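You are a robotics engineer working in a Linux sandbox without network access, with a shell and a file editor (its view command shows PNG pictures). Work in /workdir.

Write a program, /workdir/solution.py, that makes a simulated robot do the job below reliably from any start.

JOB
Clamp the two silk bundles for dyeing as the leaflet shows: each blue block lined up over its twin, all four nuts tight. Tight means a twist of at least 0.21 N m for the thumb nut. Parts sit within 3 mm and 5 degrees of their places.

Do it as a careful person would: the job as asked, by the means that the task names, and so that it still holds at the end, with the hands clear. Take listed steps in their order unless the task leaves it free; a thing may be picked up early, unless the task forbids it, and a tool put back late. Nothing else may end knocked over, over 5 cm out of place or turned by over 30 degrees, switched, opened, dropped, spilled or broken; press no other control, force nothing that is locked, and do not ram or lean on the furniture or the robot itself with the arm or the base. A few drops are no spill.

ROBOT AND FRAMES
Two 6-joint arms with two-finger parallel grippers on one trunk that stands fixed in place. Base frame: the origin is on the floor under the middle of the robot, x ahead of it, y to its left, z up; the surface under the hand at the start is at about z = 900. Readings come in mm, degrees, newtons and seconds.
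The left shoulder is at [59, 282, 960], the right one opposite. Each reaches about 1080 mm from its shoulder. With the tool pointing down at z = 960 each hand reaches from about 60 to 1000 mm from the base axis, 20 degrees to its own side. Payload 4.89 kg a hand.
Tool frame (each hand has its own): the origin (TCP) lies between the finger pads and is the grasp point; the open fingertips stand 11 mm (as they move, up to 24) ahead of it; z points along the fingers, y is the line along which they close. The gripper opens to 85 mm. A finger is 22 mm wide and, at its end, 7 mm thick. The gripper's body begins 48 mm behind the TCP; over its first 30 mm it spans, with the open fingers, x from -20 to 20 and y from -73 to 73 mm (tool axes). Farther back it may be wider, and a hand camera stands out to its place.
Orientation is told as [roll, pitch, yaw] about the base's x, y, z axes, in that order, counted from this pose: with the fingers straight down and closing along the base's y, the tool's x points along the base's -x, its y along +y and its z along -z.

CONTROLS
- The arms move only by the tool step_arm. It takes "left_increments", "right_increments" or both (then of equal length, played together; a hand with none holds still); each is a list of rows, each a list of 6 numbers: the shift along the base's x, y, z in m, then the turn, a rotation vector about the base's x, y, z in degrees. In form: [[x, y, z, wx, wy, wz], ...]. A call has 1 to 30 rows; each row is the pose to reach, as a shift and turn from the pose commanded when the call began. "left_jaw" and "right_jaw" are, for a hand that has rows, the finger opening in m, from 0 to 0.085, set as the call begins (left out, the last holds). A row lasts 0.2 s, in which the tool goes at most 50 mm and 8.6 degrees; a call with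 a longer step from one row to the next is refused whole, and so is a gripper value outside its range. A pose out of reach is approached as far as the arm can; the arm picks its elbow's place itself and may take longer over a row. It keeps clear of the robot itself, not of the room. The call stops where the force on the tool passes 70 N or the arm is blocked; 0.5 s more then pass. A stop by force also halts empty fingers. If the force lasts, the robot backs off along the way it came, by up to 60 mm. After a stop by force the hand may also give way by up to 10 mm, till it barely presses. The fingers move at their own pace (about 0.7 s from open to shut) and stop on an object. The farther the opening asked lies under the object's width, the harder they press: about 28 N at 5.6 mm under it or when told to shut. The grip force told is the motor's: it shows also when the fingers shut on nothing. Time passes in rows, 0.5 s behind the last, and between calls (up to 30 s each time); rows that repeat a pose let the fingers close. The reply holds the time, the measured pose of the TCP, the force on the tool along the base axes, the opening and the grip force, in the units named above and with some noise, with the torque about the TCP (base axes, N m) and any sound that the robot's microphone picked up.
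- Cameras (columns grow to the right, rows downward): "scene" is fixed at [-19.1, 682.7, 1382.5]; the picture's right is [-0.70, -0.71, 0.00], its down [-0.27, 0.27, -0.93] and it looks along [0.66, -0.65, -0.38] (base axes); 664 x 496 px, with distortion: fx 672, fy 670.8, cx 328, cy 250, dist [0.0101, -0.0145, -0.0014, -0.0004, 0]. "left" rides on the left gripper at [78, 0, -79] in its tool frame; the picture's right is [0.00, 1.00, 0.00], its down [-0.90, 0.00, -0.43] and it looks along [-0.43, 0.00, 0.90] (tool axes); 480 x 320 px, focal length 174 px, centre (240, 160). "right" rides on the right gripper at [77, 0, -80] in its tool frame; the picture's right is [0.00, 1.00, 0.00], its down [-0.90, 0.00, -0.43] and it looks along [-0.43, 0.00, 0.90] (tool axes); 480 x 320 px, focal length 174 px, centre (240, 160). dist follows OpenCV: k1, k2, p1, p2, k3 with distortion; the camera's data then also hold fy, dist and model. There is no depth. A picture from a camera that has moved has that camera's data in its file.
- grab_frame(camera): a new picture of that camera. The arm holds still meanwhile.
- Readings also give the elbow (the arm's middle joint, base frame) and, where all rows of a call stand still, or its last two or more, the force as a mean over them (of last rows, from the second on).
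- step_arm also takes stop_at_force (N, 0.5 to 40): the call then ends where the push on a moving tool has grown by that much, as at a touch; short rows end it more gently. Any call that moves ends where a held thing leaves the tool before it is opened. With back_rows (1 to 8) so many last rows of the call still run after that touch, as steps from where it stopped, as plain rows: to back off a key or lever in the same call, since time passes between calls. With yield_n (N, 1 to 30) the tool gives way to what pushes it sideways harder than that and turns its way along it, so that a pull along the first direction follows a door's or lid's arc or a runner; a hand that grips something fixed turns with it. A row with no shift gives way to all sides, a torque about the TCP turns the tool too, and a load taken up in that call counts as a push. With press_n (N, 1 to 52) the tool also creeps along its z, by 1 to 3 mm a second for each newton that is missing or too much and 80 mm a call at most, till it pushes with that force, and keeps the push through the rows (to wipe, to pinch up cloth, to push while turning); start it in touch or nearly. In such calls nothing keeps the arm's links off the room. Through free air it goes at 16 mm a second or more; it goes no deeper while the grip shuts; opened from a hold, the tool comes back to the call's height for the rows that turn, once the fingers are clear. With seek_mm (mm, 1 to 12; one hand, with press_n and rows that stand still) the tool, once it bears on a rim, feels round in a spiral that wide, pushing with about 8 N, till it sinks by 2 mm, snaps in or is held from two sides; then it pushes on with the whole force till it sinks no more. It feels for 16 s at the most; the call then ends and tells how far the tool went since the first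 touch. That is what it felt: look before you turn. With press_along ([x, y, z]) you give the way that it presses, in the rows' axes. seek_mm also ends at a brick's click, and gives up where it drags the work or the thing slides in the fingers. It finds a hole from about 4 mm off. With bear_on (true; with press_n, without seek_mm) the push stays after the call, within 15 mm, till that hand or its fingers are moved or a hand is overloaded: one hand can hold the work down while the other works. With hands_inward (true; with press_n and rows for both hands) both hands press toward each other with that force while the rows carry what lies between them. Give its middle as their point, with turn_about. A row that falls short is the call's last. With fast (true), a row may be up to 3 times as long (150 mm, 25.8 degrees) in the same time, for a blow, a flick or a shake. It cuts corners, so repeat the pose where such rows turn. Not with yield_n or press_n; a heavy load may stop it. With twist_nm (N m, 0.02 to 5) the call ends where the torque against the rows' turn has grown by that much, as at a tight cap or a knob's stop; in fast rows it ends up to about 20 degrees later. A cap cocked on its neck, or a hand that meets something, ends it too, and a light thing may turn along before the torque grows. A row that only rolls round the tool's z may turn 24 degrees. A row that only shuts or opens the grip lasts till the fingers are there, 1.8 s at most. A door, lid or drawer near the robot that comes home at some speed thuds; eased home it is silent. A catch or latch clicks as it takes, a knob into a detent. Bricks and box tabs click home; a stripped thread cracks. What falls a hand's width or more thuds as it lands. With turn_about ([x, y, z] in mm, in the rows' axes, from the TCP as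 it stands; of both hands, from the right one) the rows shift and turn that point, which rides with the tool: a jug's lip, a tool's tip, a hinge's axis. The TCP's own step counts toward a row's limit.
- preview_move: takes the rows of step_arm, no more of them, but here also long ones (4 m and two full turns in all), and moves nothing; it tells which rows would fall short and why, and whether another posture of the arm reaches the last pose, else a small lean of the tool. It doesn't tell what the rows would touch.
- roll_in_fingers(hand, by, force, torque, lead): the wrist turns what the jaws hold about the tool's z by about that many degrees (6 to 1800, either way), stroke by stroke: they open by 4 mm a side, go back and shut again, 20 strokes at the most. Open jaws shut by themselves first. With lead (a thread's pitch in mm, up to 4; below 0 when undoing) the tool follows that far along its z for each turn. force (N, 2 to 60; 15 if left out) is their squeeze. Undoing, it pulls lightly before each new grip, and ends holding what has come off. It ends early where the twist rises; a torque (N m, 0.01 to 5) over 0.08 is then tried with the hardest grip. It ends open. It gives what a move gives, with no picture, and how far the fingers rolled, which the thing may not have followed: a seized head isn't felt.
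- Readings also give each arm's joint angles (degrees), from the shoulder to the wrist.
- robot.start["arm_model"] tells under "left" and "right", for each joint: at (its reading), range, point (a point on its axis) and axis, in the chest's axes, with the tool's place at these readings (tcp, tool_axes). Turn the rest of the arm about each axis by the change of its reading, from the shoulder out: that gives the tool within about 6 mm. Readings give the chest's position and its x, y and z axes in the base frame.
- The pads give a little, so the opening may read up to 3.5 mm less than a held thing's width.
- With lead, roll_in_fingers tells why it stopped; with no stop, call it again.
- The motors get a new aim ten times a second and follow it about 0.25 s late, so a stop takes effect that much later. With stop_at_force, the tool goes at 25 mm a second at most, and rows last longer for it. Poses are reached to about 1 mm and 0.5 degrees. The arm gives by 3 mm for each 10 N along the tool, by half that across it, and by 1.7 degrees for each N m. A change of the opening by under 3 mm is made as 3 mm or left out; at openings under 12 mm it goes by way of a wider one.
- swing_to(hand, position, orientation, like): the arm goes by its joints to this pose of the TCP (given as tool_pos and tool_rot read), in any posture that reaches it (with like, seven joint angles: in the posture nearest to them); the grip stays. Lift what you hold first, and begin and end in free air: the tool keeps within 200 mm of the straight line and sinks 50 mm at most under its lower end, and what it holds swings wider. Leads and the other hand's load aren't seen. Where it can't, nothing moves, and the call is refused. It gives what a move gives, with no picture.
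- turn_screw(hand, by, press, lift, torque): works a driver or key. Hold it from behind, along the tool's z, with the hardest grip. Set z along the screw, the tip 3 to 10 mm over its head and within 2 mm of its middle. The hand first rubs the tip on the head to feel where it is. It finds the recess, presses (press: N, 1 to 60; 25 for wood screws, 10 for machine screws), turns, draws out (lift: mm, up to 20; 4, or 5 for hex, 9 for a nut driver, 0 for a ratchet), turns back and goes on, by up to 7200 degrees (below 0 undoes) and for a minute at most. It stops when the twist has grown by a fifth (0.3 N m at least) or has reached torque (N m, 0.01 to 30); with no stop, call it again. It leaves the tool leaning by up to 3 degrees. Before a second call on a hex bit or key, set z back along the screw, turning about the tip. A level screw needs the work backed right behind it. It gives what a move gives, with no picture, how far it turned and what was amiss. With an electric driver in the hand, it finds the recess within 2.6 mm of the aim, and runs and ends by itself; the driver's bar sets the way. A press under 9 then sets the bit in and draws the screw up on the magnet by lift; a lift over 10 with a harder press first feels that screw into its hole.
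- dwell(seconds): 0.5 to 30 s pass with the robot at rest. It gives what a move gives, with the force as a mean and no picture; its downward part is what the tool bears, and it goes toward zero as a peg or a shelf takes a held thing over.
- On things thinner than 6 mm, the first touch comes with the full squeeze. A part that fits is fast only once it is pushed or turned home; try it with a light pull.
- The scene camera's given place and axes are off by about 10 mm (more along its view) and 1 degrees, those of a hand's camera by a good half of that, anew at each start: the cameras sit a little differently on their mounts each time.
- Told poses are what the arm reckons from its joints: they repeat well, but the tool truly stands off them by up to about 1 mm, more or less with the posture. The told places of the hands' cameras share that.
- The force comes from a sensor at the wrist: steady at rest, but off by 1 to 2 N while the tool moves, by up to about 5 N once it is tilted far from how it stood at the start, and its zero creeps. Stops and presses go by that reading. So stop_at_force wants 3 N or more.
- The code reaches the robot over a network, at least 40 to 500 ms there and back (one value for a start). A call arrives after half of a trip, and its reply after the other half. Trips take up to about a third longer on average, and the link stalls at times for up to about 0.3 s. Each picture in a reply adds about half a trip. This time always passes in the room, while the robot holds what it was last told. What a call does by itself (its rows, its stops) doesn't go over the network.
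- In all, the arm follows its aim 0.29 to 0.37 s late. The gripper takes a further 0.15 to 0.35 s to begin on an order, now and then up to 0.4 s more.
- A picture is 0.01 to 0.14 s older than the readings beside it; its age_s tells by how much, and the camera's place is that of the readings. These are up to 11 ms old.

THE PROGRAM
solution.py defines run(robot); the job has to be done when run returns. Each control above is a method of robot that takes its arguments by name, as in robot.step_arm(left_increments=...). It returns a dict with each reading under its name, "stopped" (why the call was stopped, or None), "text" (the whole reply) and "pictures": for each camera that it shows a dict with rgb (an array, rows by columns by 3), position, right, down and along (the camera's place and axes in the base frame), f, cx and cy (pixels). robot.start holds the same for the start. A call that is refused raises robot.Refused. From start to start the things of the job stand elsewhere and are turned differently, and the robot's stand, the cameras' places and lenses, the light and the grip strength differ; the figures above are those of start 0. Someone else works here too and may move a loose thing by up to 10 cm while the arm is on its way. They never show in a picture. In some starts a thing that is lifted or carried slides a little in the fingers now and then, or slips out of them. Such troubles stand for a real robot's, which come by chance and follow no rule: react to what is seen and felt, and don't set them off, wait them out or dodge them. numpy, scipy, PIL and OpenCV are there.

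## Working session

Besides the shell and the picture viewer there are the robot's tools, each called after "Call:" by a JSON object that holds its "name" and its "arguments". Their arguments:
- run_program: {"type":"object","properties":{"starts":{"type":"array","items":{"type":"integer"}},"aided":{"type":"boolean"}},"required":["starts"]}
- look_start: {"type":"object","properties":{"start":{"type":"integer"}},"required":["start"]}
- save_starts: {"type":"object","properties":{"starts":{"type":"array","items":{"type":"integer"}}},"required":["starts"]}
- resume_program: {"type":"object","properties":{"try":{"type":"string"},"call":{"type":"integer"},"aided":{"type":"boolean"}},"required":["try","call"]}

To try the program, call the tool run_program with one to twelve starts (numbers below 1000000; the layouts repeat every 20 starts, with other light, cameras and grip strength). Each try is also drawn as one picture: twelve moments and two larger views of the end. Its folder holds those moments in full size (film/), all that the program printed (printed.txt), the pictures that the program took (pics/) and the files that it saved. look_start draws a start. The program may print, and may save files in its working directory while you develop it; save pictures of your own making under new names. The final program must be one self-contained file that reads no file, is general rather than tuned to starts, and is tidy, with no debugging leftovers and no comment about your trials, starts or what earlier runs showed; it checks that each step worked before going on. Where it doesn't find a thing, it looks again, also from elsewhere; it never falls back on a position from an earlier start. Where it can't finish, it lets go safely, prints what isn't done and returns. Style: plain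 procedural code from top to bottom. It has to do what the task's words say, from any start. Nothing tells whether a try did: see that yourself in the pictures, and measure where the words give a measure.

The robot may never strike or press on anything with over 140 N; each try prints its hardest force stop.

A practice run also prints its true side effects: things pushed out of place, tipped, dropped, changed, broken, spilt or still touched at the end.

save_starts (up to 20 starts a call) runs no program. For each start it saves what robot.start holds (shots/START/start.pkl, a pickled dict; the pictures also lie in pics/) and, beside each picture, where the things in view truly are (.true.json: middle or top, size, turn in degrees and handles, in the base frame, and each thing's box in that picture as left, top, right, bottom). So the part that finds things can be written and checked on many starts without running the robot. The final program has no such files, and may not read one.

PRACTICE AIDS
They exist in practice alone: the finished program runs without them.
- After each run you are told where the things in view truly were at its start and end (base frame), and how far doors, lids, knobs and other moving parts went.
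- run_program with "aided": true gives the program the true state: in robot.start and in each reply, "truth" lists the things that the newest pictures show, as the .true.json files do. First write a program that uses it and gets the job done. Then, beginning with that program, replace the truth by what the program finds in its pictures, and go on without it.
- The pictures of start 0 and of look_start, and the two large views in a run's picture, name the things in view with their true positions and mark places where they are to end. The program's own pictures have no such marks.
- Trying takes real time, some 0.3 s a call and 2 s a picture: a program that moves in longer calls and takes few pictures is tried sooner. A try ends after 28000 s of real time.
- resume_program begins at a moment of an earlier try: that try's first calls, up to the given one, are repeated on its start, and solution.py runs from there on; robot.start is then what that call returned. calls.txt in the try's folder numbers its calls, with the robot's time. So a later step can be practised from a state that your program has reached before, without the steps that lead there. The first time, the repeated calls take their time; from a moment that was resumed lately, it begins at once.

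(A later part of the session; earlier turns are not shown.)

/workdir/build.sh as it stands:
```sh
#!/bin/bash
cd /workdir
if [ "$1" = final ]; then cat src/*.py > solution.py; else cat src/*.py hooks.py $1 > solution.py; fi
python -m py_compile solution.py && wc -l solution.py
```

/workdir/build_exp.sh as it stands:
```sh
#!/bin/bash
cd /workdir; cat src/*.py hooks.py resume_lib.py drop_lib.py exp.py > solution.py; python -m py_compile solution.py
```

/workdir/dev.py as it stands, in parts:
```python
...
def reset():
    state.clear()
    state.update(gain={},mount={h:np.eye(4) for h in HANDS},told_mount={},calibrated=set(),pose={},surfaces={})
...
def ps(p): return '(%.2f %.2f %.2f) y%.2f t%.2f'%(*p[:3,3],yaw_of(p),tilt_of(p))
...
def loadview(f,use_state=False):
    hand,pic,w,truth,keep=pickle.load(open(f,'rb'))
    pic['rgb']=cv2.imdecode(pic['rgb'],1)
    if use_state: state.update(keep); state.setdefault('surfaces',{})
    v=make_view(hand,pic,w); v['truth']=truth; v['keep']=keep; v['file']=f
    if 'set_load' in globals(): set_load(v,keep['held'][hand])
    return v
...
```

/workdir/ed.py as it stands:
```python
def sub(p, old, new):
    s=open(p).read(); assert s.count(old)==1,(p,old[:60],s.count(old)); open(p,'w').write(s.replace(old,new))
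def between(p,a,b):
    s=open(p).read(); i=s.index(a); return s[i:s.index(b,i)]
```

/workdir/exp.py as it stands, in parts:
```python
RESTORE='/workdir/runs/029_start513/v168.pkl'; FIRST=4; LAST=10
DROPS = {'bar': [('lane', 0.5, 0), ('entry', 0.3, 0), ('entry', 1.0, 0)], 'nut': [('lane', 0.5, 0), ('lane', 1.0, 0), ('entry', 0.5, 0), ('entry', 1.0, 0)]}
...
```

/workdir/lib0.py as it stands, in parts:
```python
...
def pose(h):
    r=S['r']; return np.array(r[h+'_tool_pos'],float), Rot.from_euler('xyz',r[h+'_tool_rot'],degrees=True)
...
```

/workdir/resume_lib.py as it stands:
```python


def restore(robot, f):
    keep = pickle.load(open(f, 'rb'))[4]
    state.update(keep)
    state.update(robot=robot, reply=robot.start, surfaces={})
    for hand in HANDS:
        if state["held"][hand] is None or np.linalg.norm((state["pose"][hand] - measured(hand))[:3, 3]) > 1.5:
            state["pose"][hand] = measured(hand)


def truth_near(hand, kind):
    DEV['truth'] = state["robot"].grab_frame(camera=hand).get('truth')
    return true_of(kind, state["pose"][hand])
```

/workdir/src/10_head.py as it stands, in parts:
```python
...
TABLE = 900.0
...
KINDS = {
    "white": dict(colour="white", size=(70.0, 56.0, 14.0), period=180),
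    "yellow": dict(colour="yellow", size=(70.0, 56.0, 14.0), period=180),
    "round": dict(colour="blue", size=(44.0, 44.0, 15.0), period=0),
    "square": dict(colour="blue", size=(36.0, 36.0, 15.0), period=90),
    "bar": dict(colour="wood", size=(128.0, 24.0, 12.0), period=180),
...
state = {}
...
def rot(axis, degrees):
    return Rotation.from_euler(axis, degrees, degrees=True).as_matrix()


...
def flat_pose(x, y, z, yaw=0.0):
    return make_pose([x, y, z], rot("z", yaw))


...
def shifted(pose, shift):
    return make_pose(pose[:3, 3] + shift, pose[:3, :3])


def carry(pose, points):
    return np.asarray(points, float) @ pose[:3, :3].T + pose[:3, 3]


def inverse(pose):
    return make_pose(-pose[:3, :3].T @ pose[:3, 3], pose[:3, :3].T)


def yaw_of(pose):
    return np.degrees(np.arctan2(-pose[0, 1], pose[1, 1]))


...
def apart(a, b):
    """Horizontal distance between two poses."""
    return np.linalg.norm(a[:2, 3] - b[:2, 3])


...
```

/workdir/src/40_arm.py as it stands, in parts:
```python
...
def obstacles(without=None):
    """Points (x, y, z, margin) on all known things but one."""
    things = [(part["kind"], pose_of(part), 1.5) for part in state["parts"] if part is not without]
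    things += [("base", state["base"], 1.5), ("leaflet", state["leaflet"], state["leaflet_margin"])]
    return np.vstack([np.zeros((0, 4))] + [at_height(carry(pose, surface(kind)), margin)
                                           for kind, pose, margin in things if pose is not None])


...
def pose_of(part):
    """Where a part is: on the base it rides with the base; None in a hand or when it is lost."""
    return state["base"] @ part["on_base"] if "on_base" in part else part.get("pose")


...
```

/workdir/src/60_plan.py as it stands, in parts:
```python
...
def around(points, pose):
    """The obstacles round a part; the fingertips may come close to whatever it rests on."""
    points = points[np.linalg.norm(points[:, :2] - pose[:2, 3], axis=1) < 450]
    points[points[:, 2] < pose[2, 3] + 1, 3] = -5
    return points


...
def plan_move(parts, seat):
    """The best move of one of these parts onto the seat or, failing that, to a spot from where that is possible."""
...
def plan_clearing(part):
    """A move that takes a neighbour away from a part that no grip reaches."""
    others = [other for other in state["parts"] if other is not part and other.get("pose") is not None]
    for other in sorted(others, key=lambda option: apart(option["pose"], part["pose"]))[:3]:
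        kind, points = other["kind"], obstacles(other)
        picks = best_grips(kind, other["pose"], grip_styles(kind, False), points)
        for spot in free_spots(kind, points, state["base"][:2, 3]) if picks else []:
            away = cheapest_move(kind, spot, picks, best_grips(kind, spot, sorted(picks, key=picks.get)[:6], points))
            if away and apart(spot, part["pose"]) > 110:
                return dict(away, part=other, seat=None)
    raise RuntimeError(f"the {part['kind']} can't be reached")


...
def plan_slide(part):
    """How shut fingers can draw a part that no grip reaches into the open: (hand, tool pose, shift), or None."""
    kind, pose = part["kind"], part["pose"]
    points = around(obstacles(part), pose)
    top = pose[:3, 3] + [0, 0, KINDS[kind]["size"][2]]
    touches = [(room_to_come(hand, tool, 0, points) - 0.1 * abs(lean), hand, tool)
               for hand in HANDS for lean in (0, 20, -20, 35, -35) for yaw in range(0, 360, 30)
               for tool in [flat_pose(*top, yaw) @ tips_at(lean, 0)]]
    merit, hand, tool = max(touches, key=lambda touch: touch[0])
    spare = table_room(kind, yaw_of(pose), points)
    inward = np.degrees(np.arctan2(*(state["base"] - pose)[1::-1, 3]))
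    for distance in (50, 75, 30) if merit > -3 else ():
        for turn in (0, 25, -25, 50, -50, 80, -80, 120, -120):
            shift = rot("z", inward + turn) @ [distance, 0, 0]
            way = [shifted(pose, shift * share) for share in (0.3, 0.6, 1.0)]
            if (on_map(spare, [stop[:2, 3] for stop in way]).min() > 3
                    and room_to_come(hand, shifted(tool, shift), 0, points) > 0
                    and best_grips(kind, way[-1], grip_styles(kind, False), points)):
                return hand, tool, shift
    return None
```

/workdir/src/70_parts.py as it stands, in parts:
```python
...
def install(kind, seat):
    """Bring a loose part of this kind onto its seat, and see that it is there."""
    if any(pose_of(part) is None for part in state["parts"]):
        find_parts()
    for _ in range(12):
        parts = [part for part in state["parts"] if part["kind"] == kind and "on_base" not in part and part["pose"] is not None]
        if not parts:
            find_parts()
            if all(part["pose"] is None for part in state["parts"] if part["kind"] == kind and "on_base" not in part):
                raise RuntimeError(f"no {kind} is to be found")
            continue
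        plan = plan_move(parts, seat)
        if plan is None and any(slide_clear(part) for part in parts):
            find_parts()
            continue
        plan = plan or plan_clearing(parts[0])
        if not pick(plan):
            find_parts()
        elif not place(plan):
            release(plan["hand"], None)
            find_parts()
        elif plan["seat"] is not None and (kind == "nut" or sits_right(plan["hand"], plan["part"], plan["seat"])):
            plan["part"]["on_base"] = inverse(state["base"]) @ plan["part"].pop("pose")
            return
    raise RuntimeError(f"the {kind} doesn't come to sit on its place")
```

```bash
cd /workdir && cp -r src src_030 && cat > /tmp/e.py <<'EOF'
import sys; sys.path.insert(0,'/workdir')
from ed import *
sub('src/60_plan.py', '''    others = [other for other in state["parts"] if other is not part and other.get("pose") is not None]
    for other in sorted(others, key=lambda option: apart(option["pose"], part["pose"]))[:3]:
''', '''    others = [other for other in state["parts"]
              if other is not part and other.get("pose") is not None and apart(other["pose"], part["pose"]) < 120]
    for other in sorted(others, key=lambda option: apart(option["pose"], part["pose"])):
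''')
sub('src/60_plan.py', 'apart(spot, part["pose"]) > 110', 'apart(spot, part["pose"]) > 125')
sub('src/60_plan.py', '''    kind, pose = part["kind"], part["pose"]
    points = around(obstacles(part), pose)
    top = pose[:3, 3] + [0, 0, KINDS[kind]["size"][2]]
''', '''    kind, pose, base = part["kind"], part["pose"], state["base"]
    points = around(obstacles(part), pose)
    top = carry(pose, [0, 0, KINDS[kind]["size"][2]])
''')
sub('src/60_plan.py', '''    inward = np.degrees(np.arctan2(*(state["base"] - pose)[1::-1, 3]))
    for distance in (50, 75, 30) if merit > -3 else ():
        for turn in (0, 25, -25, 50, -50, 80, -80, 120, -120):
            shift = rot("z", inward + turn) @ [distance, 0, 0]
            way = [shifted(pose, shift * share) for share in (0.3, 0.6, 1.0)]
''', '''    if pose[2, 3] > TABLE + 2:  # it rests on the plate and goes off its nearer side
        heading, turns, shares = yaw_of(base) + 90 * np.sign((inverse(base) @ pose)[1, 3]), (0, 25, -25), (1.0,)
    else:
        heading = np.degrees(np.arctan2(*(base - pose)[1::-1, 3]))
        turns, shares = (0, 25, -25, 50, -50, 80, -80, 120, -120), (0.3, 0.6, 1.0)
    for distance in (50, 75, 30) if merit > -3 else ():
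        for turn in turns:
            shift = rot("z", heading + turn) @ [distance, 0, 0]
            way = [flat_pose(*(pose[:3, 3] + shift * share)[:2], TABLE, yaw_of(pose)) for share in shares]
''')
sub('src/70_parts.py', '''        plan = plan_move(parts, seat)
''', '''        parts = [part for part in parts if part["pose"][2, 3] > TABLE + 2] or parts
        plan = plan_move(parts, seat)
''')
EOF
python /tmp/e.py && grep -n -B3 -A12 "1444 " runs/030_start513/log.txt | cut -c1-200 | head -40; grep -n -E " 14[34][0-9]\.[0-9]" runs/030_start513/calls.txt | head -20 | cut -c1-150
```

```text
128-[1439  801] load_level left -> 949.85 
129-[1439  801] load_level left -> 949.85 
130-[1439  801] put_on_studs left (655.3 104.7 950.0) y90.0 t0.0 -> True 
131:[1444  804] place plan(bar ('left', False, 0, 0) cost 2 tgt (655.8 104.8 950.0) y89.9 t0.0 ) -> True 
132:[1444  804] look 63 left (654.8 103.8 1024.4) y-89.8 t0.4 w 38.0
133:[1444  804] fit_base v63 -> True (655.4 19.4 900.0) y-90.0 t0.0 
134:[1444  804] sits_right left bar@(655.2 104.6 950.0) y90.2 t0.0 (-85.0 0.0 50.0) y-180.0 t0.0 -> True (0.2 0.1 0.0) y0.2 t0.0 
135:[1444  804] install bar (-85.0 0.0 50.0) y-0.0 t0.0 -> None 
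136:[1444  805] plan_move [bar@(699.9 105.1 915.8) y94.4 t2.1] (85.0 0.0 50.0) y-0.0 t0.0 -> None 
137:[1444  805] plan_slide bar@(699.9 105.1 915.8) y94.4 t2.1 -> None 
138:[1444  805] slide_clear bar@(699.9 105.1 915.8) y94.4 t2.1 -> False 
139:[1444  807] plan_clearing bar@(699.9 105.1 915.8) y94.4 t2.1 -> plan(nut ('left', False, 0, 0) cost 0 tgt (750.0 -32.0 900.0) y-15.0 t0.0 relay) 
140-[1450  811] look 64 left (773.2 55.3 1024.8) y-15.2 t0.4 w 44.0
141-[1450  811] refit_part left nut@(773.0 54.0 900.0) y-0.0 t0.0 -> True 
142-[1452  812] look 65 left (773.0 54.6 956.1) y-15.2 t0.4 w 44.0
143-[1452  812] refit_part left nut@(773.2 53.8 900.0) y-0.0 t0.0 -> True 
144-[1457  814]    play left 10 {'stop_at_force': 5} (773.6 54.1 926.0) y-15.2 t0.4 F [0.0, 1.0, 0.3] T [-0.1, 0.0, -0.02] w 44.0 []
145-[1460  818] look 66 left (773.6 54.2 926.2) y-15.2 t0.4 w 28.1
146-[1460  818] fit_in_hand v66 nut (0.9 0.0 26.2) y-15.0 t0.0 -> [(0.3 -0.3 26.1) y-15.0 t0.9 0.93] 
147-[1460  818] pick plan(nut ('left', False, 0, 0) cost 0 tgt (750.0 -32.0 900.0) y-15.0 t0.0 relay) -> True 
148-[1469  825] DROP nut lane 0.5 (760.5 -11.2 961.1) y-25.3 t0.2 21.2
149-[1469  825] place plan(nut ('left', False, 0, 0) cost 0 tgt (750.0 -32.0 900.0) y-15.0 t0.0 relay) -> False 
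150-[1476  829] look 67 left (675.7 309.9 1214.8) y-0.3 t0.2 w 85.2
151-[1479  831] look 68 left (615.3 149.5 1150.2) y-0.3 t0.1 w 85.2
760:760 1430.4 s step_arm
761:761 1431.7 s step_arm
762:762 1433.0 s step_arm
763:763 1434.2 s step_arm
764:764 1439.4 s step_arm
765:765 1441.1 s step_arm
766:766 1442.7 s step_arm
767:767 1444.0 s step_arm
768:768 1444.3 s grab_frame
```

```bash
cd /workdir && cat > /tmp/t.py <<'EOF'
import sys; sys.path.insert(0,'/workdir')
exec(open('/workdir/dev.py').read())
reset(); v=loadview('/workdir/runs/030_start513/v063.pkl',True)
for p in state['parts']: print(p['kind'], None if pose_of(p) is None else ps(pose_of(p)), 'on_base' in p)
bars=[p for p in state['parts'] if p['kind']=='bar']
b=[p for p in bars if p['pose'][2,3]<920][0]
s=plan_slide(b)
print(s and (s[0], ps(s[1]), s[2]))
EOF
python /tmp/t.py
```

```text
white (655.10 105.01 921.00) y90.11 t0.00 True
yellow (655.07 -64.68 921.00) y-89.61 t0.00 True
round (656.02 104.31 935.00) y-44.95 t0.00 True
square (655.39 -65.35 935.00) y-44.95 t0.00 True
bar (655.25 104.65 950.00) y90.05 t0.00 False
bar (699.85 105.09 915.84) y94.41 t2.10 False
nut (708.59 219.58 900.00) y-0.00 t0.00 False
nut (773.03 54.39 900.00) y-0.00 t0.00 False
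nut (798.70 233.10 900.00) y-0.00 t0.00 False
nut (748.74 -103.54 900.00) y-0.00 t0.00 False
('left', '(700.29 105.08 951.73) y-0.00 t0.00', array([30.  ,  0.02,  0.  ]))
```

```bash
cd /workdir && cat > exp.py <<'EOF'
RESTORE='/workdir/runs/030_start513/v063.pkl'; FIRST=5; LAST=10
DROPS = {'nut': [('entry', 0.3, 0), ('entry', 0.7, 0), ('entry', 1.0, 0), ('entry', 1.0, 6)]}
_restore = restore
def restore(robot, f):
    _restore(robot, f)
    p = [p for p in state['parts'] if p['kind'] == 'bar' and p['pose'][2, 3] > 940][0]
    p['on_base'] = inverse(state['base']) @ p.pop('pose')
EOF
./build_exp.sh
```

```text
(no output)
```

Call:
{"name": "resume_program", "arguments": {"try": "030_start513", "call": 768}}

```text
start 513: the program ran to its end; ended at 2438 s after 569 calls; force stops 0; side effects: none; picture: runs/031_start513/film.png
truly, at the start (base frame, mm): dye clamp base middle [655.0, 20.0, 936.0], turned -90.0 degrees; white silk bundle middle [655.0, -200.0, 907.0], turned 132.0 degrees; round resist block middle [779.0, -192.0, 907.0], turned -115.0 degrees; clamp bar middle [771.0, 360.0, 906.0], turned -80.0 degrees; yellow silk bundle middle [655.0, 351.0, 907.0], turned 167.0 degrees; square resist block middle [782.0, 136.0, 907.0], turned -17.0 degrees; clamp bar middle [798.0, -60.0, 906.0], turned -89.0 degrees; thumb nut middle [798.0, 233.0, 908.0], turned 148.0 degrees; thumb nut middle [708.0, 220.0, 908.0], turned 57.0 degrees; thumb nut middle [741.0, -104.0, 908.0], turned 162.0 degrees; thumb nut middle [773.0, 54.0, 908.0], turned 49.0 degrees
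truly, at the end (base frame, mm): dye clamp base middle [657.0, 23.0, 936.0], turned -91.0 degrees; white silk bundle middle [657.0, 108.0, 928.0], turned 90.0 degrees; round resist block middle [659.0, 107.0, 942.0], turned 156.0 degrees; clamp bar middle [657.0, -61.0, 956.0], turned -91.0 degrees; yellow silk bundle middle [656.0, -61.0, 928.0], turned 89.0 degrees; square resist block middle [657.0, -60.0, 942.0], turned -180.0 degrees; clamp bar middle [658.0, 108.0, 956.0], turned 90.0 degrees; thumb nut middle [656.0, -111.0, 970.0], turned 152.0 degrees; thumb nut middle [658.0, 158.0, 976.0], turned -14.0 degrees; thumb nut middle [656.0, -12.0, 976.0], turned 130.0 degrees; thumb nut middle [657.0, 58.0, 976.0], turned 167.0 degrees; dyeing leaflet middle [694.0, -498.0, 1033.0], turned -85.0 degrees
all in
```

```bash
cd /workdir && grep -E "DROP|plan_|slide_clear|install|search_askew|put_on|start_nut|fit_base.*False" runs/031_start513/log.txt | cut -c1-200 | head -70
```

```text
[1444  262] plan_move [bar@(699.9 105.1 915.8) y94.4 t2.1] (85.0 0.0 50.0) y-0.0 t0.0 -> None 
[1444  263] plan_slide bar@(699.9 105.1 915.8) y94.4 t2.1 -> [left (700.3 105.1 951.7) y-0.0 t0.0 [30.    0.02  0.  ]] 
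[1460  275] slide_clear bar@(699.9 105.1 915.8) y94.4 t2.1 -> True 
[1543  356] search_askew bar@(718.3 105.8 915.1) y90.1 t23.2 [v0 v1 v2 v3] -> None (718.3 105.8 915.1) y90.1 t23.2
[1543  356] plan_move [bar@(718.3 105.8 915.1) y90.1 t23.2] (85.0 0.0 50.0) y-0.0 t0.0 -> None 
[1543  357] plan_slide bar@(718.3 105.8 915.1) y90.1 t23.2 -> None 
[1543  357] slide_clear bar@(718.3 105.8 915.1) y90.1 t23.2 -> False 
[1543  359] plan_clearing bar@(718.3 105.8 915.1) y90.1 t23.2 -> plan(nut ('left', False, 0, 0) cost 0 tgt (750.0 -38.0 900.0) y-15.0 t0.0 relay) 
[1590  395] plan_move [bar@(718.3 105.8 915.1) y90.1 t23.2] (85.0 0.0 50.0) y-0.0 t0.0 -> None 
[1590  396] plan_slide bar@(718.3 105.8 915.1) y90.1 t23.2 -> [left (713.6 106.0 950.0) y-0.0 t0.0 [50.    0.04  0.  ]] 
[1604  409] slide_clear bar@(718.3 105.8 915.1) y90.1 t23.2 -> True 
[1624  425] plan_move [bar@(740.4 105.7 900.0) y92.6 t0.0] (85.0 0.0 50.0) y-0.0 t0.0 -> plan(bar ('right', False, 0, 0) cost 17 tgt (655.4 -65.3 950.0) y90.0 t0.0 ) 
[1658  459] put_on_studs right (655.2 -65.4 950.0) y90.0 t0.0 -> True 
[1663  464] install bar (85.0 0.0 50.0) y-0.0 t0.0 -> None 
[1663  465] plan_move [nut@(750.6 -38.1 900.0) y-0.0 t0.0 nut@(708.9 219.6 900.0) y-0.0 t0.0 nut@(749.0 -103.9 900.0) y-0.0 t0.0 nut@(798.9 233.4 900.0) y-0.0 t0.0] (-135.0 0.0 67.6) y-0.0 t0.0 -> pla
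[1695  495] DROP nut entry 0.3 (702.8 154.9 1009.9) y-15.2 t0.1 21.2
[1777  551] search_askew nut@(703.4 154.7 915.4) y0.0 t1.7 [v40 v41 v42 v43] -> None (703.4 154.7 915.4) y0.0 t1.7
[1777  551] plan_move [nut@(703.4 154.7 915.4) y0.0 t1.7] (-135.0 0.0 67.6) y-0.0 t0.0 -> plan(nut ('left', False, 0, 0) cost -2 tgt (655.4 154.4 967.6) y-29.9 t0.0 ) 
[1805  575] DROP nut entry 0.7 (679.4 155.3 1010.1) y-15.2 t0.3 20.8
[1830  593] plan_move [nut@(708.8 219.5 900.0) y-0.0 t0.0 nut@(750.4 -38.0 900.0) y-0.0 t0.0 nut@(749.0 -103.9 900.0) y-0.0 t0.0 nut@(732.4 144.0 900.0) y-0.0 t0.0] (-135.0 0.0 67.6) y-0.0 t0.0 -> pla
[1863  621] DROP nut entry 1.0 (656.5 154.7 1010.2) y-14.9 t0.1 20.4
[1944  687] search_askew nut@(656.0 154.8 968.5) y1.1 t4.1 [v73 v74 v75 v76] -> None (656.0 154.8 968.5) y1.1 t4.1
[1944  687] plan_move [nut@(656.0 154.8 968.5) y1.1 t4.1] (-135.0 0.0 67.6) y-0.0 t0.0 -> plan(nut ('left', False, 0, 0) cost -3 tgt (655.5 154.4 967.6) y0.0 t0.0 ) 
[1981  724] start_nut left -0.10 -> True 
[1981  724] put_on_studs left (656.8 156.5 967.6) y-0.3 t0.0 -> True 
[1986  727] install nut (-135.0 0.0 67.6) y-0.0 t0.0 -> None 
[1986  728] plan_move [nut@(750.5 -38.0 900.0) y-0.0 t0.0 nut@(748.8 -103.7 900.0) y-0.0 t0.0 nut@(733.1 143.2 900.0) y-0.0 t0.0] (-35.0 0.0 67.6) y-0.0 t0.0 -> plan(nut ('left', False, 0, 0) cost 0 t
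[2011  754] DROP nut entry 1.0 (660.2 62.4 1006.1) y-14.8 t5.4 21.2
[2036  776] plan_move [nut@(748.9 -103.8 900.0) y-0.0 t0.0 nut@(748.9 43.4 900.0) y-0.0 t0.0 nut@(732.3 143.8 900.0) y-0.0 t0.0] (-35.0 0.0 67.6) y-0.0 t0.0 -> plan(nut ('left', False, 0, 0) cost -1 t
[2114  859] start_nut left 0.10 -> True 
[2114  859] put_on_studs left (656.6 56.7 967.6) y-0.3 t0.0 -> True 
[2119  862] install nut (-35.0 0.0 67.6) y-0.0 t0.0 -> None 
[2119  862] plan_move [nut@(748.9 -103.8 900.0) y-0.0 t0.0 nut@(732.3 143.8 900.0) y-0.0 t0.0] (35.0 0.0 67.6) y-0.0 t0.0 -> plan(nut ('left', False, 0, 0) cost 1 tgt (656.2 -13.3 967.6) y-0.3 t0.0 ) 
[2154  900] start_nut left 0.00 -> True 
[2154  900] put_on_studs left (656.5 -12.7 967.6) y-0.5 t0.0 -> True 
[2159  903] install nut (35.0 0.0 67.6) y-0.0 t0.0 -> None 
[2159  903] plan_move [nut@(732.3 143.8 900.0) y-0.0 t0.0] (135.0 0.0 67.6) y-0.0 t0.0 -> plan(nut ('left', False, 0, 0) cost 5 tgt (655.7 -112.7 967.6) y149.5 t0.0 ) 
[2274 1029] put_on_studs left (655.8 -113.0 967.6) y149.6 t0.0 -> False 
[2274 1029] plan_aside left -> aside((650.0 -188.0 900.0) y120.0 t0.0) 
[2293 1048] plan_move [nut@(650.0 -188.0 900.0) y120.0 t0.0] (135.0 0.0 67.6) y-0.0 t0.0 -> plan(nut ('right', False, 0, 0) cost -2 tgt (655.8 -113.0 967.6) y89.6 t0.0 ) 
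[2330 1076] plan_move [nut@(653.8 -194.4 900.0) y-0.0 t0.0] (135.0 0.0 67.6) y-0.0 t0.0 -> plan(nut ('right', False, 0, 0) cost -2 tgt (655.8 -113.0 967.6) y-15.4 t0.0 ) 
[2433 1193] start_nut right 1.80 -> True 
[2433 1193] put_on_studs right (654.0 -112.3 967.6) y-15.6 t0.0 -> True 
[2438 1198] install nut (135.0 0.0 67.6) y-0.0 t0.0 -> None 
```

View /workdir/runs/031_start513/film.png

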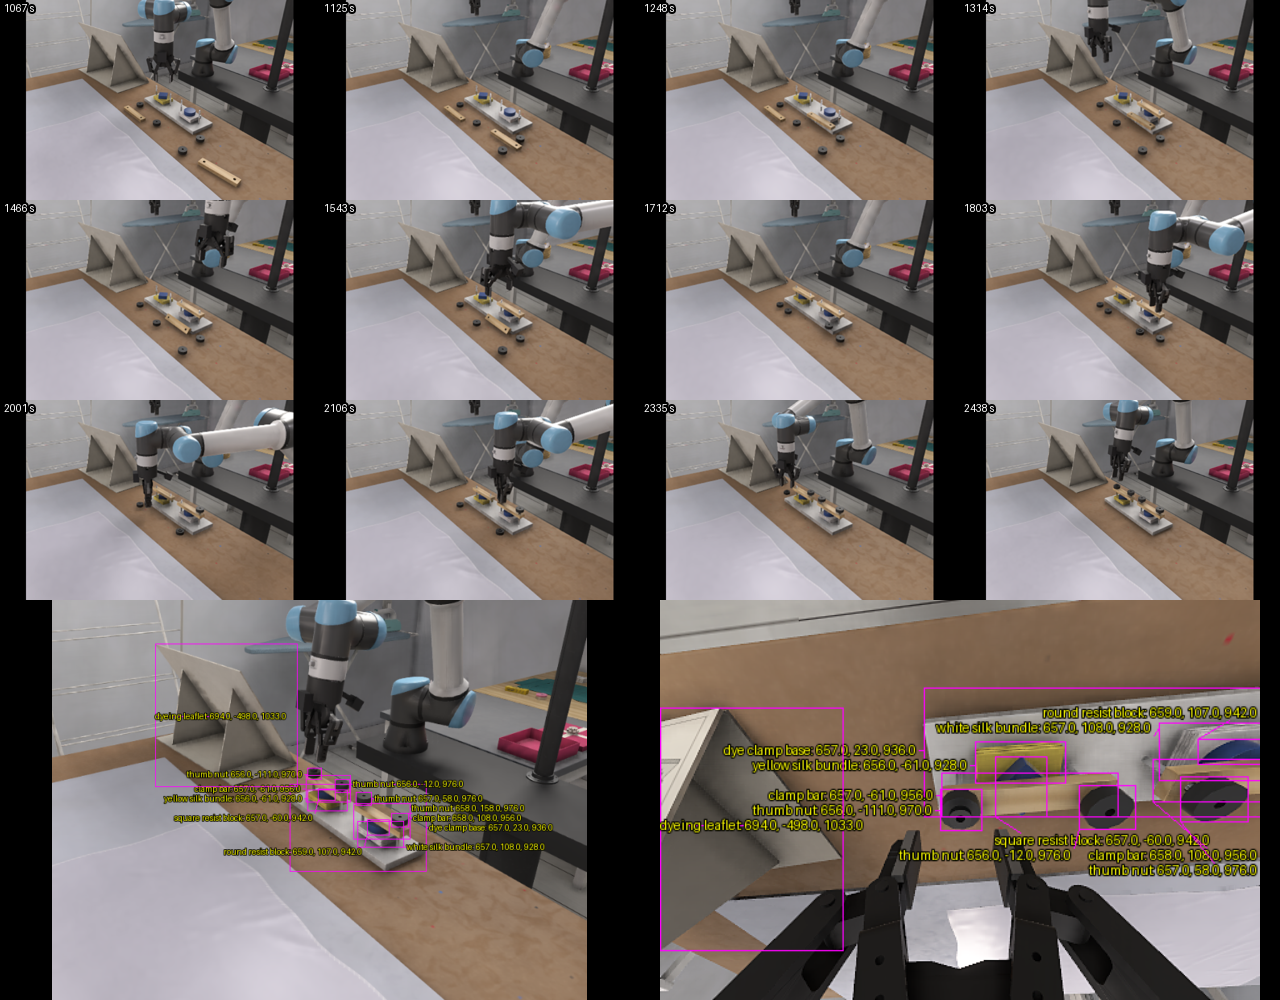

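```bash
cd /workdir && awk '/^\[2159/,0' runs/031_start513/log.txt | grep -E "play|pull|start_nut|load_level|refit|fit_in_hand|pick " | cut -c1-210 | head -90
```

```text
[2164  906] refit_part left nut@(735.2 143.0 900.0) y-0.0 t0.0 -> True 
[2166  908] refit_part left nut@(736.6 143.1 900.0) y-0.0 t0.0 -> True 
[2171  911]    play left 10 {'stop_at_force': 5} (736.5 142.6 926.2) y-180.0 t0.3 F [0.5, 0.0, 0.2] T [0.0, 0.07, 0.0] w 44.8 []
[2174  915] fit_in_hand v119 nut (0.6 0.0 26.1) y180.0 t0.0 -> [(6.0 -0.3 16.4) y180.0 t0.9 0.62] 
[2174  915] pick plan(nut ('left', False, 0, 0) cost 5 tgt (655.7 -112.7 967.6) y149.5 t0.0 ) -> True 
[2184  922] fit_in_hand v120 nut (6.0 -0.3 16.4) y180.0 t0.9 -> [(8.3 -0.3 18.9) y180.0 t16.7 0.66] 
[2186  925] fit_in_hand v121 nut (8.3 -0.3 18.9) y180.0 t16.7 -> [(9.9 -0.3 17.2) y180.0 t18.6 0.69] 
[2195  932]    play left 11 {'stop_at_force': 8} (651.8 -111.8 997.8) y-30.7 t18.2 F [-0.2, 0.6, 0.9] T [-0.05, 0.02, -0.02] w 28.1 ["stopped in row 7 (left hand): the force on the tool changed by as much as wa
[2195  932] load_level left -> 970.93 
[2204  944]    play left 12 {'stop_at_force': 8} (653.1 -111.2 998.1) y-30.2 t18.0 F [0.2, 0.2, 0.4] T [-0.01, 0.03, -0.02] w 28.1 ["stopped in row 9 (left hand): the force on the tool changed by as much as was
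[2204  944] load_level left -> 971.22 
[2213  953]    play left 11 {'stop_at_force': 8} (651.7 -110.6 997.7) y-30.8 t17.5 F [-0.5, 1.0, 0.8] T [-0.1, 0.0, -0.02] w 28.1 ["stopped in row 8 (left hand): the force on the tool changed by as much as was 
[2213  953] load_level left -> 970.79 
[2222  961]    play left 11 {'stop_at_force': 8} (651.9 -112.0 997.8) y-30.3 t18.1 F [-0.6, 0.3, 0.3] T [-0.01, -0.05, 0.01] w 28.1 ["stopped in row 8 (left hand): the force on the tool changed by as much as wa
[2222  961] load_level left -> 970.93 
[2230  970]    play left 12 {'stop_at_force': 8} (652.6 -111.2 997.9) y-30.4 t17.6 F [-0.8, 0.4, 1.0] T [0.01, -0.01, 0.0] w 28.1 ["stopped in row 9 (left hand): the force on the tool changed by as much as was 
[2230  970] load_level left -> 970.99 
[2239  979]    play left 11 {'stop_at_force': 8} (653.2 -109.9 997.9) y-30.4 t17.8 F [-0.6, 0.4, 0.5] T [0.0, -0.03, 0.0] w 28.1 ["stopped in row 7 (left hand): the force on the tool changed by as much as was a
[2239  979] load_level left -> 971.01 
[2248  989]    play left 12 {'stop_at_force': 8} (651.1 -111.2 997.7) y-30.4 t18.0 F [-0.6, 0.6, 0.6] T [-0.03, -0.04, 0.01] w 28.1 ["stopped in row 9 (left hand): the force on the tool changed by as much as wa
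[2248  989] load_level left -> 970.82 
[2257  997]    play left 11 {'stop_at_force': 8} (651.8 -111.6 997.6) y-30.4 t18.0 F [-1.1, 0.8, 0.3] T [-0.08, -0.09, -0.02] w 28.1 ["stopped in row 8 (left hand): the force on the tool changed by as much as w
[2257  997] load_level left -> 970.72 
[2274 1029]    play left 3 {'press_n': 8, 'seek_mm': 4} (654.4 -109.7 997.8) y-30.8 t17.8 F [-1.1, 1.0, 6.8] T [-0.12, -0.02, -0.02] w 28.1 ['the left tool went since the first touch: [2.3, 2.0, 0.1]']
[2274 1029] load_level left -> 970.91 
[2279 1035] fit_in_hand v122 nut (9.9 -0.3 17.2) y180.0 t18.6 -> [(12.7 -0.3 10.3) y-179.9 t15.3 0.50] 
[2280 1037] fit_in_hand v123 nut (12.7 -0.3 10.3) y-179.9 t15.3 -> [(11.8 -0.3 15.3) y180.0 t23.2 0.37] 
[2280 1037] fit_in_hand v123 nut (5.7 -0.3 10.3) y-179.9 t15.3 -> [(11.5 -0.4 11.2) y-179.9 t13.2 0.57] 
[2280 1037] fit_in_hand v123 nut (19.7 -0.3 10.3) y-179.9 t15.3 -> [(19.9 -0.2 9.7) y-179.9 t14.0 0.40] 
[2280 1037] fit_in_hand v123 nut (-1.3 -0.3 10.3) y-179.9 t15.3 -> [(-4.3 -0.4 6.5) y-179.9 t15.7 0.10] 
[2280 1037] fit_in_hand v123 nut (26.7 -0.3 10.3) y-179.9 t15.3 -> [(23.1 -0.3 6.2) y-179.9 t15.2 0.40] 
[2288 1045]    play left 9 {'stop_at_force': 4.0} (650.6 -188.9 925.5) y-59.9 t12.4 F [-0.1, 0.5, 1.2] T [-0.03, -0.03, 0.01] w 28.1 ["stopped in row 7 (left hand): the force on the tool changed by as much as w
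[2288 1045] load_level left -> 903.84 
[2305 1055] refit_part right nut@(650.0 -188.0 900.0) y120.0 t0.0 -> False 
[2305 1055] pick plan(nut ('right', False, 0, 0) cost -2 tgt (655.8 -113.0 967.6) y89.6 t0.0 ) -> False 
[2333 1078] refit_part right nut@(652.7 -196.5 900.0) y-0.0 t0.0 -> True 
[2335 1080] refit_part right nut@(652.0 -196.9 900.0) y-0.0 t0.0 -> True 
[2340 1082]    play right 10 {'stop_at_force': 5} (652.0 -197.4 927.1) y29.9 t0.4 F [0.9, -0.7, -1.7] T [0.11, 0.09, 0.0] w 44.4 []
[2343 1086] fit_in_hand v133 nut (0.9 0.0 26.8) y30.0 t0.0 -> [(0.4 0.1 29.2) y30.0 t5.7 0.56] 
[2343 1086] pick plan(nut ('right', False, 0, 0) cost -2 tgt (655.8 -113.0 967.6) y-15.4 t0.0 ) -> True 
[2349 1093] fit_in_hand v134 nut (0.4 0.1 29.2) y30.0 t5.7 -> [(2.0 1.5 27.1) y30.0 t10.8 0.62] 
[2351 1095] fit_in_hand v135 nut (2.0 1.5 27.1) y30.0 t10.8 -> [(3.0 2.4 25.2) y30.1 t17.5 0.50] 
[2360 1104]    play right 10 {'stop_at_force': 8} (653.3 -113.2 1000.2) y14.1 t10.6 F [1.1, -0.6, -0.9] T [0.06, 0.1, 0.03] w 27.6 ["stopped in row 4 (right hand): the force on the tool changed by as much as wa
[2360 1104] load_level right -> 977.18 
[2368 1113]    play right 11 {'stop_at_force': 8} (654.1 -111.5 999.8) y14.2 t10.6 F [0.1, -0.3, -0.6] T [0.09, 0.02, 0.02] w 27.6 ["stopped in row 5 (right hand): the force on the tool changed by as much as wa
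[2368 1113] load_level right -> 976.78 
[2376 1121]    play right 11 {'stop_at_force': 8} (652.2 -112.9 999.8) y14.7 t9.9 F [0.4, -0.7, -0.3] T [0.11, 0.06, 0.03] w 27.6 ["stopped in row 5 (right hand): the force on the tool changed by as much as was
[2376 1121] load_level right -> 976.77 
[2384 1129]    play right 11 {'stop_at_force': 8} (654.2 -112.8 999.9) y14.3 t10.5 F [1.2, -0.9, -1.2] T [0.16, 0.04, 0.04] w 27.6 ["stopped in row 5 (right hand): the force on the tool changed by as much as wa
[2384 1129] load_level right -> 976.87 
[2392 1137]    play right 11 {'stop_at_force': 8} (653.5 -111.3 1000.1) y14.3 t10.5 F [1.1, -0.2, -0.3] T [0.04, 0.12, 0.03] w 27.6 ["stopped in row 5 (right hand): the force on the tool changed by as much as w
[2392 1137] load_level right -> 977.07 
[2400 1148]    play right 11 {'stop_at_force': 8} (652.7 -112.0 1000.0) y14.1 t10.8 F [1.4, -0.2, -1.3] T [0.04, 0.04, 0.02] w 27.6 ["stopped in row 5 (right hand): the force on the tool changed by as much as w
[2400 1148] load_level right -> 976.98 
[2408 1156]    play right 11 {'stop_at_force': 8} (652.6 -113.5 999.9) y14.7 t10.5 F [1.1, 0.3, -0.1] T [-0.03, 0.1, 0.01] w 27.6 ["stopped in row 4 (right hand): the force on the tool changed by as much as was
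[2408 1156] load_level right -> 976.87 
[2416 1167]    play right 11 {'stop_at_force': 8} (653.3 -112.2 999.8) y14.1 t10.1 F [0.7, -0.2, -0.9] T [0.03, 0.1, 0.02] w 27.6 ["stopped in row 5 (right hand): the force on the tool changed by as much as was
[2416 1167] load_level right -> 976.77 
[2426 1183]    play right 3 {'press_n': 8, 'seek_mm': 4} (649.5 -113.2 986.7) y14.3 t9.3 F [0.9, -0.7, 0.7] T [0.15, 0.12, 0.05] w 27.6 ['the right tool went since the first touch: [-4.0, -1.0, -13.1]', 'stoppe
[2426 1183] load_level right -> 963.67 
[2431 1192]    pull [1.5, 2.8, -1.1] (649.3 -111.5 987.1) y-5.6 t9.3
[2433 1193] start_nut right 1.80 -> True 
```

```bash
cd /workdir && for d in runs/*; do if [ -f $d/log.txt ] && ! grep -q DROP $d/log.txt; then grep -H -E "\] place plan.*-> False" $d/log.txt | cut -c1-150; fi; done; echo; for d in runs/*; do if [ -f $d/log.txt ] && ! grep -q DROP $d/log.txt; then grep -H -E "held thing|left the tool|leaves the tool" $d/log.txt | cut -c1-260; fi; done | head -20
```

```text
runs/016_start133/log.txt:[ 179  195] place plan(round ('left', False, -24, 0) cost 22 tgt (654.4 104.3 935.0) y-29.9 t0.0 ) -> False 
runs/023_start209/log.txt:[ 114  107] place plan(white ('right', False, 0, 0) cost 4 tgt (612.9 54.1 921.0) y-89.3 t0.0 ) -> False 
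runs/023_start214/log.txt:[ 157  142] place plan(yellow ('left', False, 0, 0) cost 0 tgt (590.2 103.3 921.0) y-92.8 t0.0 ) -> False 
runs/024_start210/log.txt:[ 205  212] place plan(yellow ('left', False, 0, 0) cost 5 tgt (578.2 -153.1 921.0) y-86.3 t0.0 ) -> False 
runs/026_start210/log.txt:[ 419  330] place plan(round ('right', False, -24, 0) cost 21 tgt (567.0 16.3 935.0) y-11.2 t0.0 ) -> False 

runs/016_start133/log.txt:[ 179  195]    play left 3 {} (774.8 -187.3 1024.4) y-45.1 t23.8 F [0.1, -0.2, -1.1] T [-0.02, -0.01, 0.0] w 36.4 ['stopped in row 3 (left hand): the held thing left the tool; the commanded pose is now the measured one']
runs/023_start204/log.txt:[ 494  506]    play right 4 {} (751.0 4.9 982.5) y-14.7 t3.6 F [-5.7, -5.7, 4.9] T [0.23, 0.19, 0.01] w 28.4 ['stops so far: 1, the hardest at 70 N', 'stopped in row 4 (right hand): the held thing left the tool; the commanded pose is 
runs/023_start204/log.txt:[ 494  506] place RAISED RuntimeError('the right hand was stopped on its way: stopped in row 4 (right hand): the held thing left the tool; the commanded pose is now the measured one')
runs/023_start209/log.txt:[ 114  107]    play right 21 {} (612.5 -136.4 1024.9) y20.0 t0.1 F [0.5, -0.6, 0.1] T [0.1, 0.06, -0.01] w 49.3 ['stopped in row 10 (right hand): the held thing left the tool; the commanded pose is now the measured one']
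runs/023_start214/log.txt:[ 157  142]    play left 21 {} (588.5 267.2 1024.9) y35.8 t0.1 F [-0.2, -0.1, -0.4] T [0.01, -0.04, 0.01] w 50.4 ['heard: thud', 'stopped in row 4 (left hand): the held thing left the tool; the commanded pose is now the measured one']
runs/024_start210/log.txt:[ 205  212]    play left 21 {} (578.2 -133.4 1024.5) y86.8 t0.3 F [1.3, -0.8, -0.3] T [0.11, 0.19, -0.01] w 50.4 ['stopped in row 21 (left hand): the held thing left the tool; the commanded pose is now the measured one']
runs/026_start210/log.txt:[ 419  330]    play right 17 {} (659.0 13.1 962.9) y-70.6 t24.3 F [1.5, 0.3, -2.5] T [-0.22, 0.15, -0.05] w 35.6 ['stopped in row 12 (right hand): the held thing left the tool; the commanded pose is now the measured one']
```

```bash
cd /workdir && for d in runs/*; do [ -f $d/log.txt ] && echo -n "$(basename $d):$(grep -c 'pick plan' $d/log.txt) "; done; echo; cat t12.py
```

```text
014_start103:0 014_start104:0 014_start105:0 014_start107:0 014_start110:0 014_start111:0 014_start113:0 014_start114:0 014_start117:0 014_start119:0 015_start100:11 015_start107:13 015_start108:5 015_start118:10 016_start121:11 016_start122:13 016_start123:10 016_start126:10 016_start127:11 016_start128:13 016_start130:12 016_start131:14 016_start133:11 016_start137:11 016_start138:10 016_start139:12 017_start131:0 018_start131:0 019_start131:0 020_start131:0 021_start138:9 022_start138:1 023_start200:11 023_start204:9 023_start205:11 023_start209:1 023_start212:10 023_start214:11 024_start210:4 024_start211:12 024_start215:11 024_start216:10 024_start218:10 024_start224:21 026_start210:2 027_start210:9 028_start507:11 028_start511:0 028_start513:10 028_start519:14 029_start513:15 030_start513:16 031_start513:12 
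from dev import *
import sys
d=sys.argv[1]; ns=[int(a) for a in sys.argv[2:]]
reset(); ims=[]
for n in ns:
    v=loadview(f'{d}/v{n:03d}.pkl',True)
    ims.append(show(v,scale=2,mask=False))
    print(n,[(t['name'],t['centre'],t['tilt']) for t in v['truth'] or [] if 'nut' in t['name']])
while len(ims)%2: ims.append(ims[0]*0)
cv2.imwrite('v/a.png',np.vstack([np.hstack(ims[i:i+2]) for i in range(0,len(ims),2)]))
```

```bash
cd /workdir && ./build.sh
```

```text
1679 solution.py
```

Call:
{"name": "run_program", "arguments": {"starts": [511,516,502,508,503,517]}}

```text
start 511: the program ran to its end; ended at 1243 s after 592 calls; force stops 0; side effects: none; picture: runs/032_start511/film.png
truly, at the start (base frame, mm): dye clamp base middle [711.0, 18.0, 936.0], turned -85.0 degrees; white silk bundle middle [696.0, -222.0, 907.0], turned 10.0 degrees; round resist block middle [840.0, -276.0, 907.0], turned 1.0 degrees; clamp bar middle [825.0, 52.0, 906.0], turned -99.0 degrees; yellow silk bundle middle [680.0, 263.0, 907.0], turned 60.0 degrees; square resist block middle [835.0, 172.0, 907.0], turned 52.0 degrees; clamp bar middle [826.0, -101.0, 906.0], turned 81.0 degrees; thumb nut middle [832.0, 280.0, 908.0], turned -80.0 degrees; thumb nut middle [613.0, 92.0, 908.0], turned -112.0 degrees; thumb nut middle [619.0, -200.0, 908.0], turned -131.0 degrees; thumb nut middle [832.0, -211.0, 908.0], turned 94.0 degrees
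truly, at the end (base frame, mm): dye clamp base middle [708.0, 20.0, 936.0], turned -85.0 degrees; white silk bundle middle [702.0, 105.0, 928.0], turned -85.0 degrees; round resist block middle [702.0, 104.0, 942.0], turned 155.0 degrees; clamp bar middle [701.0, 105.0, 956.0], turned -84.0 degrees; yellow silk bundle middle [714.0, -65.0, 928.0], turned 95.0 degrees; square resist block middle [715.0, -65.0, 942.0], turned 95.0 degrees; clamp bar middle [715.0, -65.0, 956.0], turned 95.0 degrees; thumb nut middle [697.0, 154.0, 970.0], turned -157.0 degrees; thumb nut middle [705.0, 54.0, 970.0], turned -95.0 degrees; thumb nut middle [711.0, -15.0, 970.0], turned -142.0 degrees; thumb nut middle [719.0, -115.0, 970.0], turned 90.0 degrees; dyeing leaflet middle [776.0, -541.0, 1033.0], turned -90.0 degrees
Both bundles are clamped and all four nuts are tight.

start 516: the program ran to its end; ended at 1118 s after 558 calls; force stops 0; side effects: none; picture: runs/032_start516/film.png
truly, at the start (base frame, mm): dye clamp base middle [655.0, -30.0, 936.0], turned -90.0 degrees; white silk bundle middle [628.0, -281.0, 907.0], turned 111.0 degrees; round resist block middle [563.0, -132.0, 907.0], turned 83.0 degrees; clamp bar middle [778.0, 36.0, 906.0], turned -73.0 degrees; yellow silk bundle middle [644.0, 272.0, 907.0], turned -141.0 degrees; square resist block middle [766.0, 259.0, 907.0], turned 36.0 degrees; clamp bar middle [805.0, -115.0, 906.0], turned -93.0 degrees; thumb nut middle [800.0, 143.0, 908.0], turned 105.0 degrees; thumb nut middle [782.0, -243.0, 908.0], turned 173.0 degrees; thumb nut middle [561.0, -30.0, 908.0], turned 92.0 degrees; thumb nut middle [744.0, -174.0, 908.0], turned -179.0 degrees; dyeing leaflet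 middle [729.0, -550.0, 1033.0], turned -90.0 degrees
truly, at the end (base frame, mm): dye clamp base middle [653.0, -30.0, 936.0], turned -90.0 degrees; white silk bundle middle [655.0, 56.0, 928.0], turned 90.0 degrees; round resist block middle [654.0, 57.0, 942.0], turned 23.0 degrees; clamp bar middle [654.0, 55.0, 956.0], turned -90.0 degrees; yellow silk bundle middle [653.0, -114.0, 928.0], turned -91.0 degrees; square resist block middle [653.0, -115.0, 942.0], turned 89.0 degrees; clamp bar middle [654.0, -114.0, 956.0], turned -91.0 degrees; thumb nut middle [654.0, 105.0, 970.0], turned 70.0 degrees; thumb nut middle [654.0, 5.0, 970.0], turned -168.0 degrees; thumb nut middle [653.0, -165.0, 970.0], turned 98.0 degrees; thumb nut middle [653.0, -65.0, 970.0], turned 122.0 degrees; dyeing leaflet middle [729.0, -550.0, 1033.0], turned -90.0 degrees
Both bundles are clamped and all four nuts are tight.

start 502: the program ran to its end; ended at 1284 s after 646 calls; force stops 0; side effects: none; picture: runs/032_start502/film.png
truly, at the start (base frame, mm): dye clamp base middle [672.0, -28.0, 936.0], turned -85.0 degrees; white silk bundle middle [669.0, -266.0, 907.0], turned 46.0 degrees; round resist block middle [794.0, -186.0, 907.0], turned -171.0 degrees; clamp bar middle [854.0, 41.0, 906.0], turned -88.0 degrees; yellow silk bundle middle [695.0, 238.0, 907.0], turned 86.0 degrees; square resist block middle [838.0, 214.0, 907.0], turned 149.0 degrees; clamp bar middle [851.0, -122.0, 906.0], turned -94.0 degrees; thumb nut middle [763.0, 195.0, 908.0], turned 21.0 degrees; thumb nut middle [794.0, 82.0, 908.0], turned -100.0 degrees; thumb nut middle [776.0, -64.0, 908.0], turned -119.0 degrees; thumb nut middle [812.0, -274.0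, 908.0], turned -98.0 degrees; dyeing leaflet middle [752.0, -558.0, 1033.0], turned -88.0 degrees
truly, at the end (base frame, mm): dye clamp base middle [670.0, -28.0, 936.0], turned -85.0 degrees; white silk bundle middle [661.0, 56.0, 928.0], turned 95.0 degrees; round resist block middle [662.0, 56.0, 942.0], turned 119.0 degrees; clamp bar middle [679.0, -112.0, 956.0], turned -85.0 degrees; yellow silk bundle middle [677.0, -112.0, 928.0], turned -85.0 degrees; square resist block middle [678.0, -113.0, 942.0], turned -176.0 degrees; clamp bar middle [662.0, 56.0, 956.0], turned 95.0 degrees; thumb nut middle [657.0, 106.0, 970.0], turned -14.0 degrees; thumb nut middle [667.0, 7.0, 970.0], turned -130.0 degrees; thumb nut middle [673.0, -63.0, 970.0], turned -139.0 degrees; thumb nut middle [683.0, -162.0, 970.0], turned -65.0 degrees; dyeing leaflet middle [752.0, -558.0, 1033.0], turned -88.0 degrees
Both bundles are clamped and all four nuts are tight.

start 508: the program ran to its end; ended at 1320 s after 637 calls; force stops 0; side effects: none; picture: runs/032_start508/film.png
truly, at the start (base frame, mm): dye clamp base middle [755.0, -80.0, 936.0], turned -90.0 degrees; white silk bundle middle [681.0, -361.0, 907.0], turned -2.0 degrees; round resist block middle [744.0, -281.0, 907.0], turned 83.0 degrees; clamp bar middle [719.0, 201.0, 906.0], turned 15.0 degrees; yellow silk bundle middle [845.0, 218.0, 907.0], turned 50.0 degrees; square resist block middle [863.0, 3.0, 907.0], turned -16.0 degrees; clamp bar middle [897.0, -143.0, 906.0], turned -94.0 degrees; thumb nut middle [671.0, -54.0, 908.0], turned -176.0 degrees; thumb nut middle [869.0, -263.0, 908.0], turned 10.0 degrees; thumb nut middle [831.0, -350.0, 908.0],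 turned 95.0 degrees; thumb nut middle [843.0, -139.0, 908.0], turned -69.0 degrees
truly, at the end (base frame, mm): dye clamp base middle [754.0, -81.0, 936.0], turned -90.0 degrees; white silk bundle middle [756.0, 5.0, 928.0], turned -90.0 degrees; round resist block middle [754.0, 3.0, 942.0], turned -22.0 degrees; clamp bar middle [755.0, 4.0, 956.0], turned -90.0 degrees; yellow silk bundle middle [756.0, -165.0, 928.0], turned 89.0 degrees; square resist block middle [754.0, -165.0, 942.0], turned 89.0 degrees; clamp bar middle [754.0, -166.0, 956.0], turned -91.0 degrees; thumb nut middle [754.0, -116.0, 970.0], turned 170.0 degrees; thumb nut middle [755.0, 54.0, 970.0], turned 22.0 degrees; thumb nut middle [754.0, -216.0, 970.0], turned -172.0 degrees; thumb nut middle [754.0, -46.0, 970.0], turned -75.0 degrees
Both bundles are clamped and all four nuts are tight.

start 503: the program ran to its end; ended at 1291 s after 629 calls; force stops 0; side effects: none; picture: runs/032_start503/film.png
truly, at the start (base frame, mm): dye clamp base middle [626.0, -44.0, 936.0], turned -79.0 degrees; white silk bundle middle [693.0, -272.0, 907.0], turned -146.0 degrees; round resist block middle [774.0, -183.0, 907.0], turned 101.0 degrees; clamp bar middle [802.0, 80.0, 906.0], turned 91.0 degrees; yellow silk bundle middle [641.0, 226.0, 907.0], turned 146.0 degrees; square resist block middle [737.0, 243.0, 907.0], turned -119.0 degrees; clamp bar middle [805.0, -66.0, 906.0], turned -90.0 degrees; thumb nut middle [754.0, 151.0, 908.0], turned 114.0 degrees; thumb nut middle [754.0, -103.0, 908.0], turned -50.0 degrees; thumb nut middle [610.0, -258.0, 908.0], turned 23.0 degrees; thumb nut middle [743.0, 74.0, 908.0], turned -52.0 degrees; dyeing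 leaflet middle [707.0, -551.0, 1033.0], turned -92.0 degrees
truly, at the end (base frame, mm): dye clamp base middle [625.0, -45.0, 936.0], turned -79.0 degrees; white silk bundle middle [610.0, 38.0, 928.0], turned 101.0 degrees; round resist block middle [610.0, 38.0, 942.0], turned 36.0 degrees; clamp bar middle [610.0, 39.0, 956.0], turned 101.0 degrees; yellow silk bundle middle [642.0, -128.0, 928.0], turned -79.0 degrees; square resist block middle [641.0, -129.0, 942.0], turned -79.0 degrees; clamp bar middle [642.0, -128.0, 956.0], turned -79.0 degrees; thumb nut middle [600.0, 88.0, 970.0], turned 109.0 degrees; thumb nut middle [632.0, -79.0, 970.0], turned -58.0 degrees; thumb nut middle [619.0, -10.0, 970.0], turned 19.0 degrees; thumb nut middle [651.0, -177.0, 970.0], turned -93.0 degrees; dyeing leaflet middle [707.0, -551.0, 1033.0], turned -92.0 degrees
Both bundles are clamped and all four nuts are tight.

start 517: the program ran to its end; ended at 1320 s after 653 calls; force stops 0; side effects: none; picture: runs/032_start517/film.png
truly, at the start (base frame, mm): dye clamp base middle [629.0, -17.0, 936.0], turned -88.0 degrees; white silk bundle middle [582.0, -273.0, 907.0], turned 88.0 degrees; round resist block middle [768.0, -294.0, 907.0], turned 163.0 degrees; clamp bar middle [734.0, 153.0, 906.0], turned 100.0 degrees; yellow silk bundle middle [609.0, 288.0, 907.0], turned -127.0 degrees; square resist block middle [775.0, 282.0, 907.0], turned -49.0 degrees; clamp bar middle [803.0, -143.0, 906.0], turned -95.0 degrees; thumb nut middle [672.0, 186.0, 908.0], turned 12.0 degrees; thumb nut middle [744.0, 5.0, 908.0], turned -108.0 degrees; thumb nut middle [716.0, -46.0, 908.0], turned -87.0 degrees; thumb nut middle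 [728.0, -133.0, 908.0], turned 104.0 degrees; dyeing leaflet middle [692.0, -553.0, 1033.0], turned -93.0 degrees
truly, at the end (base frame, mm): dye clamp base middle [628.0, -16.0, 936.0], turned -88.0 degrees; white silk bundle middle [625.0, 69.0, 928.0], turned -88.0 degrees; round resist block middle [625.0, 69.0, 942.0], turned 150.0 degrees; clamp bar middle [625.0, 69.0, 956.0], turned 92.0 degrees; yellow silk bundle middle [631.0, -100.0, 928.0], turned -88.0 degrees; square resist block middle [630.0, -101.0, 942.0], turned 2.0 degrees; clamp bar middle [631.0, -102.0, 956.0], turned -88.0 degrees; thumb nut middle [623.0, 119.0, 970.0], turned -17.0 degrees; thumb nut middle [632.0, -151.0, 970.0], turned -121.0 degrees; thumb nut middle [629.0, -51.0, 970.0], turned -104.0 degrees; thumb nut middle [626.0, 19.0, 970.0], turned 116.0 degrees; dyeing leaflet middle [692.0, -553.0, 1033.0], turned -93.0 degrees
Both bundles are clamped and all four nuts are tight.
```

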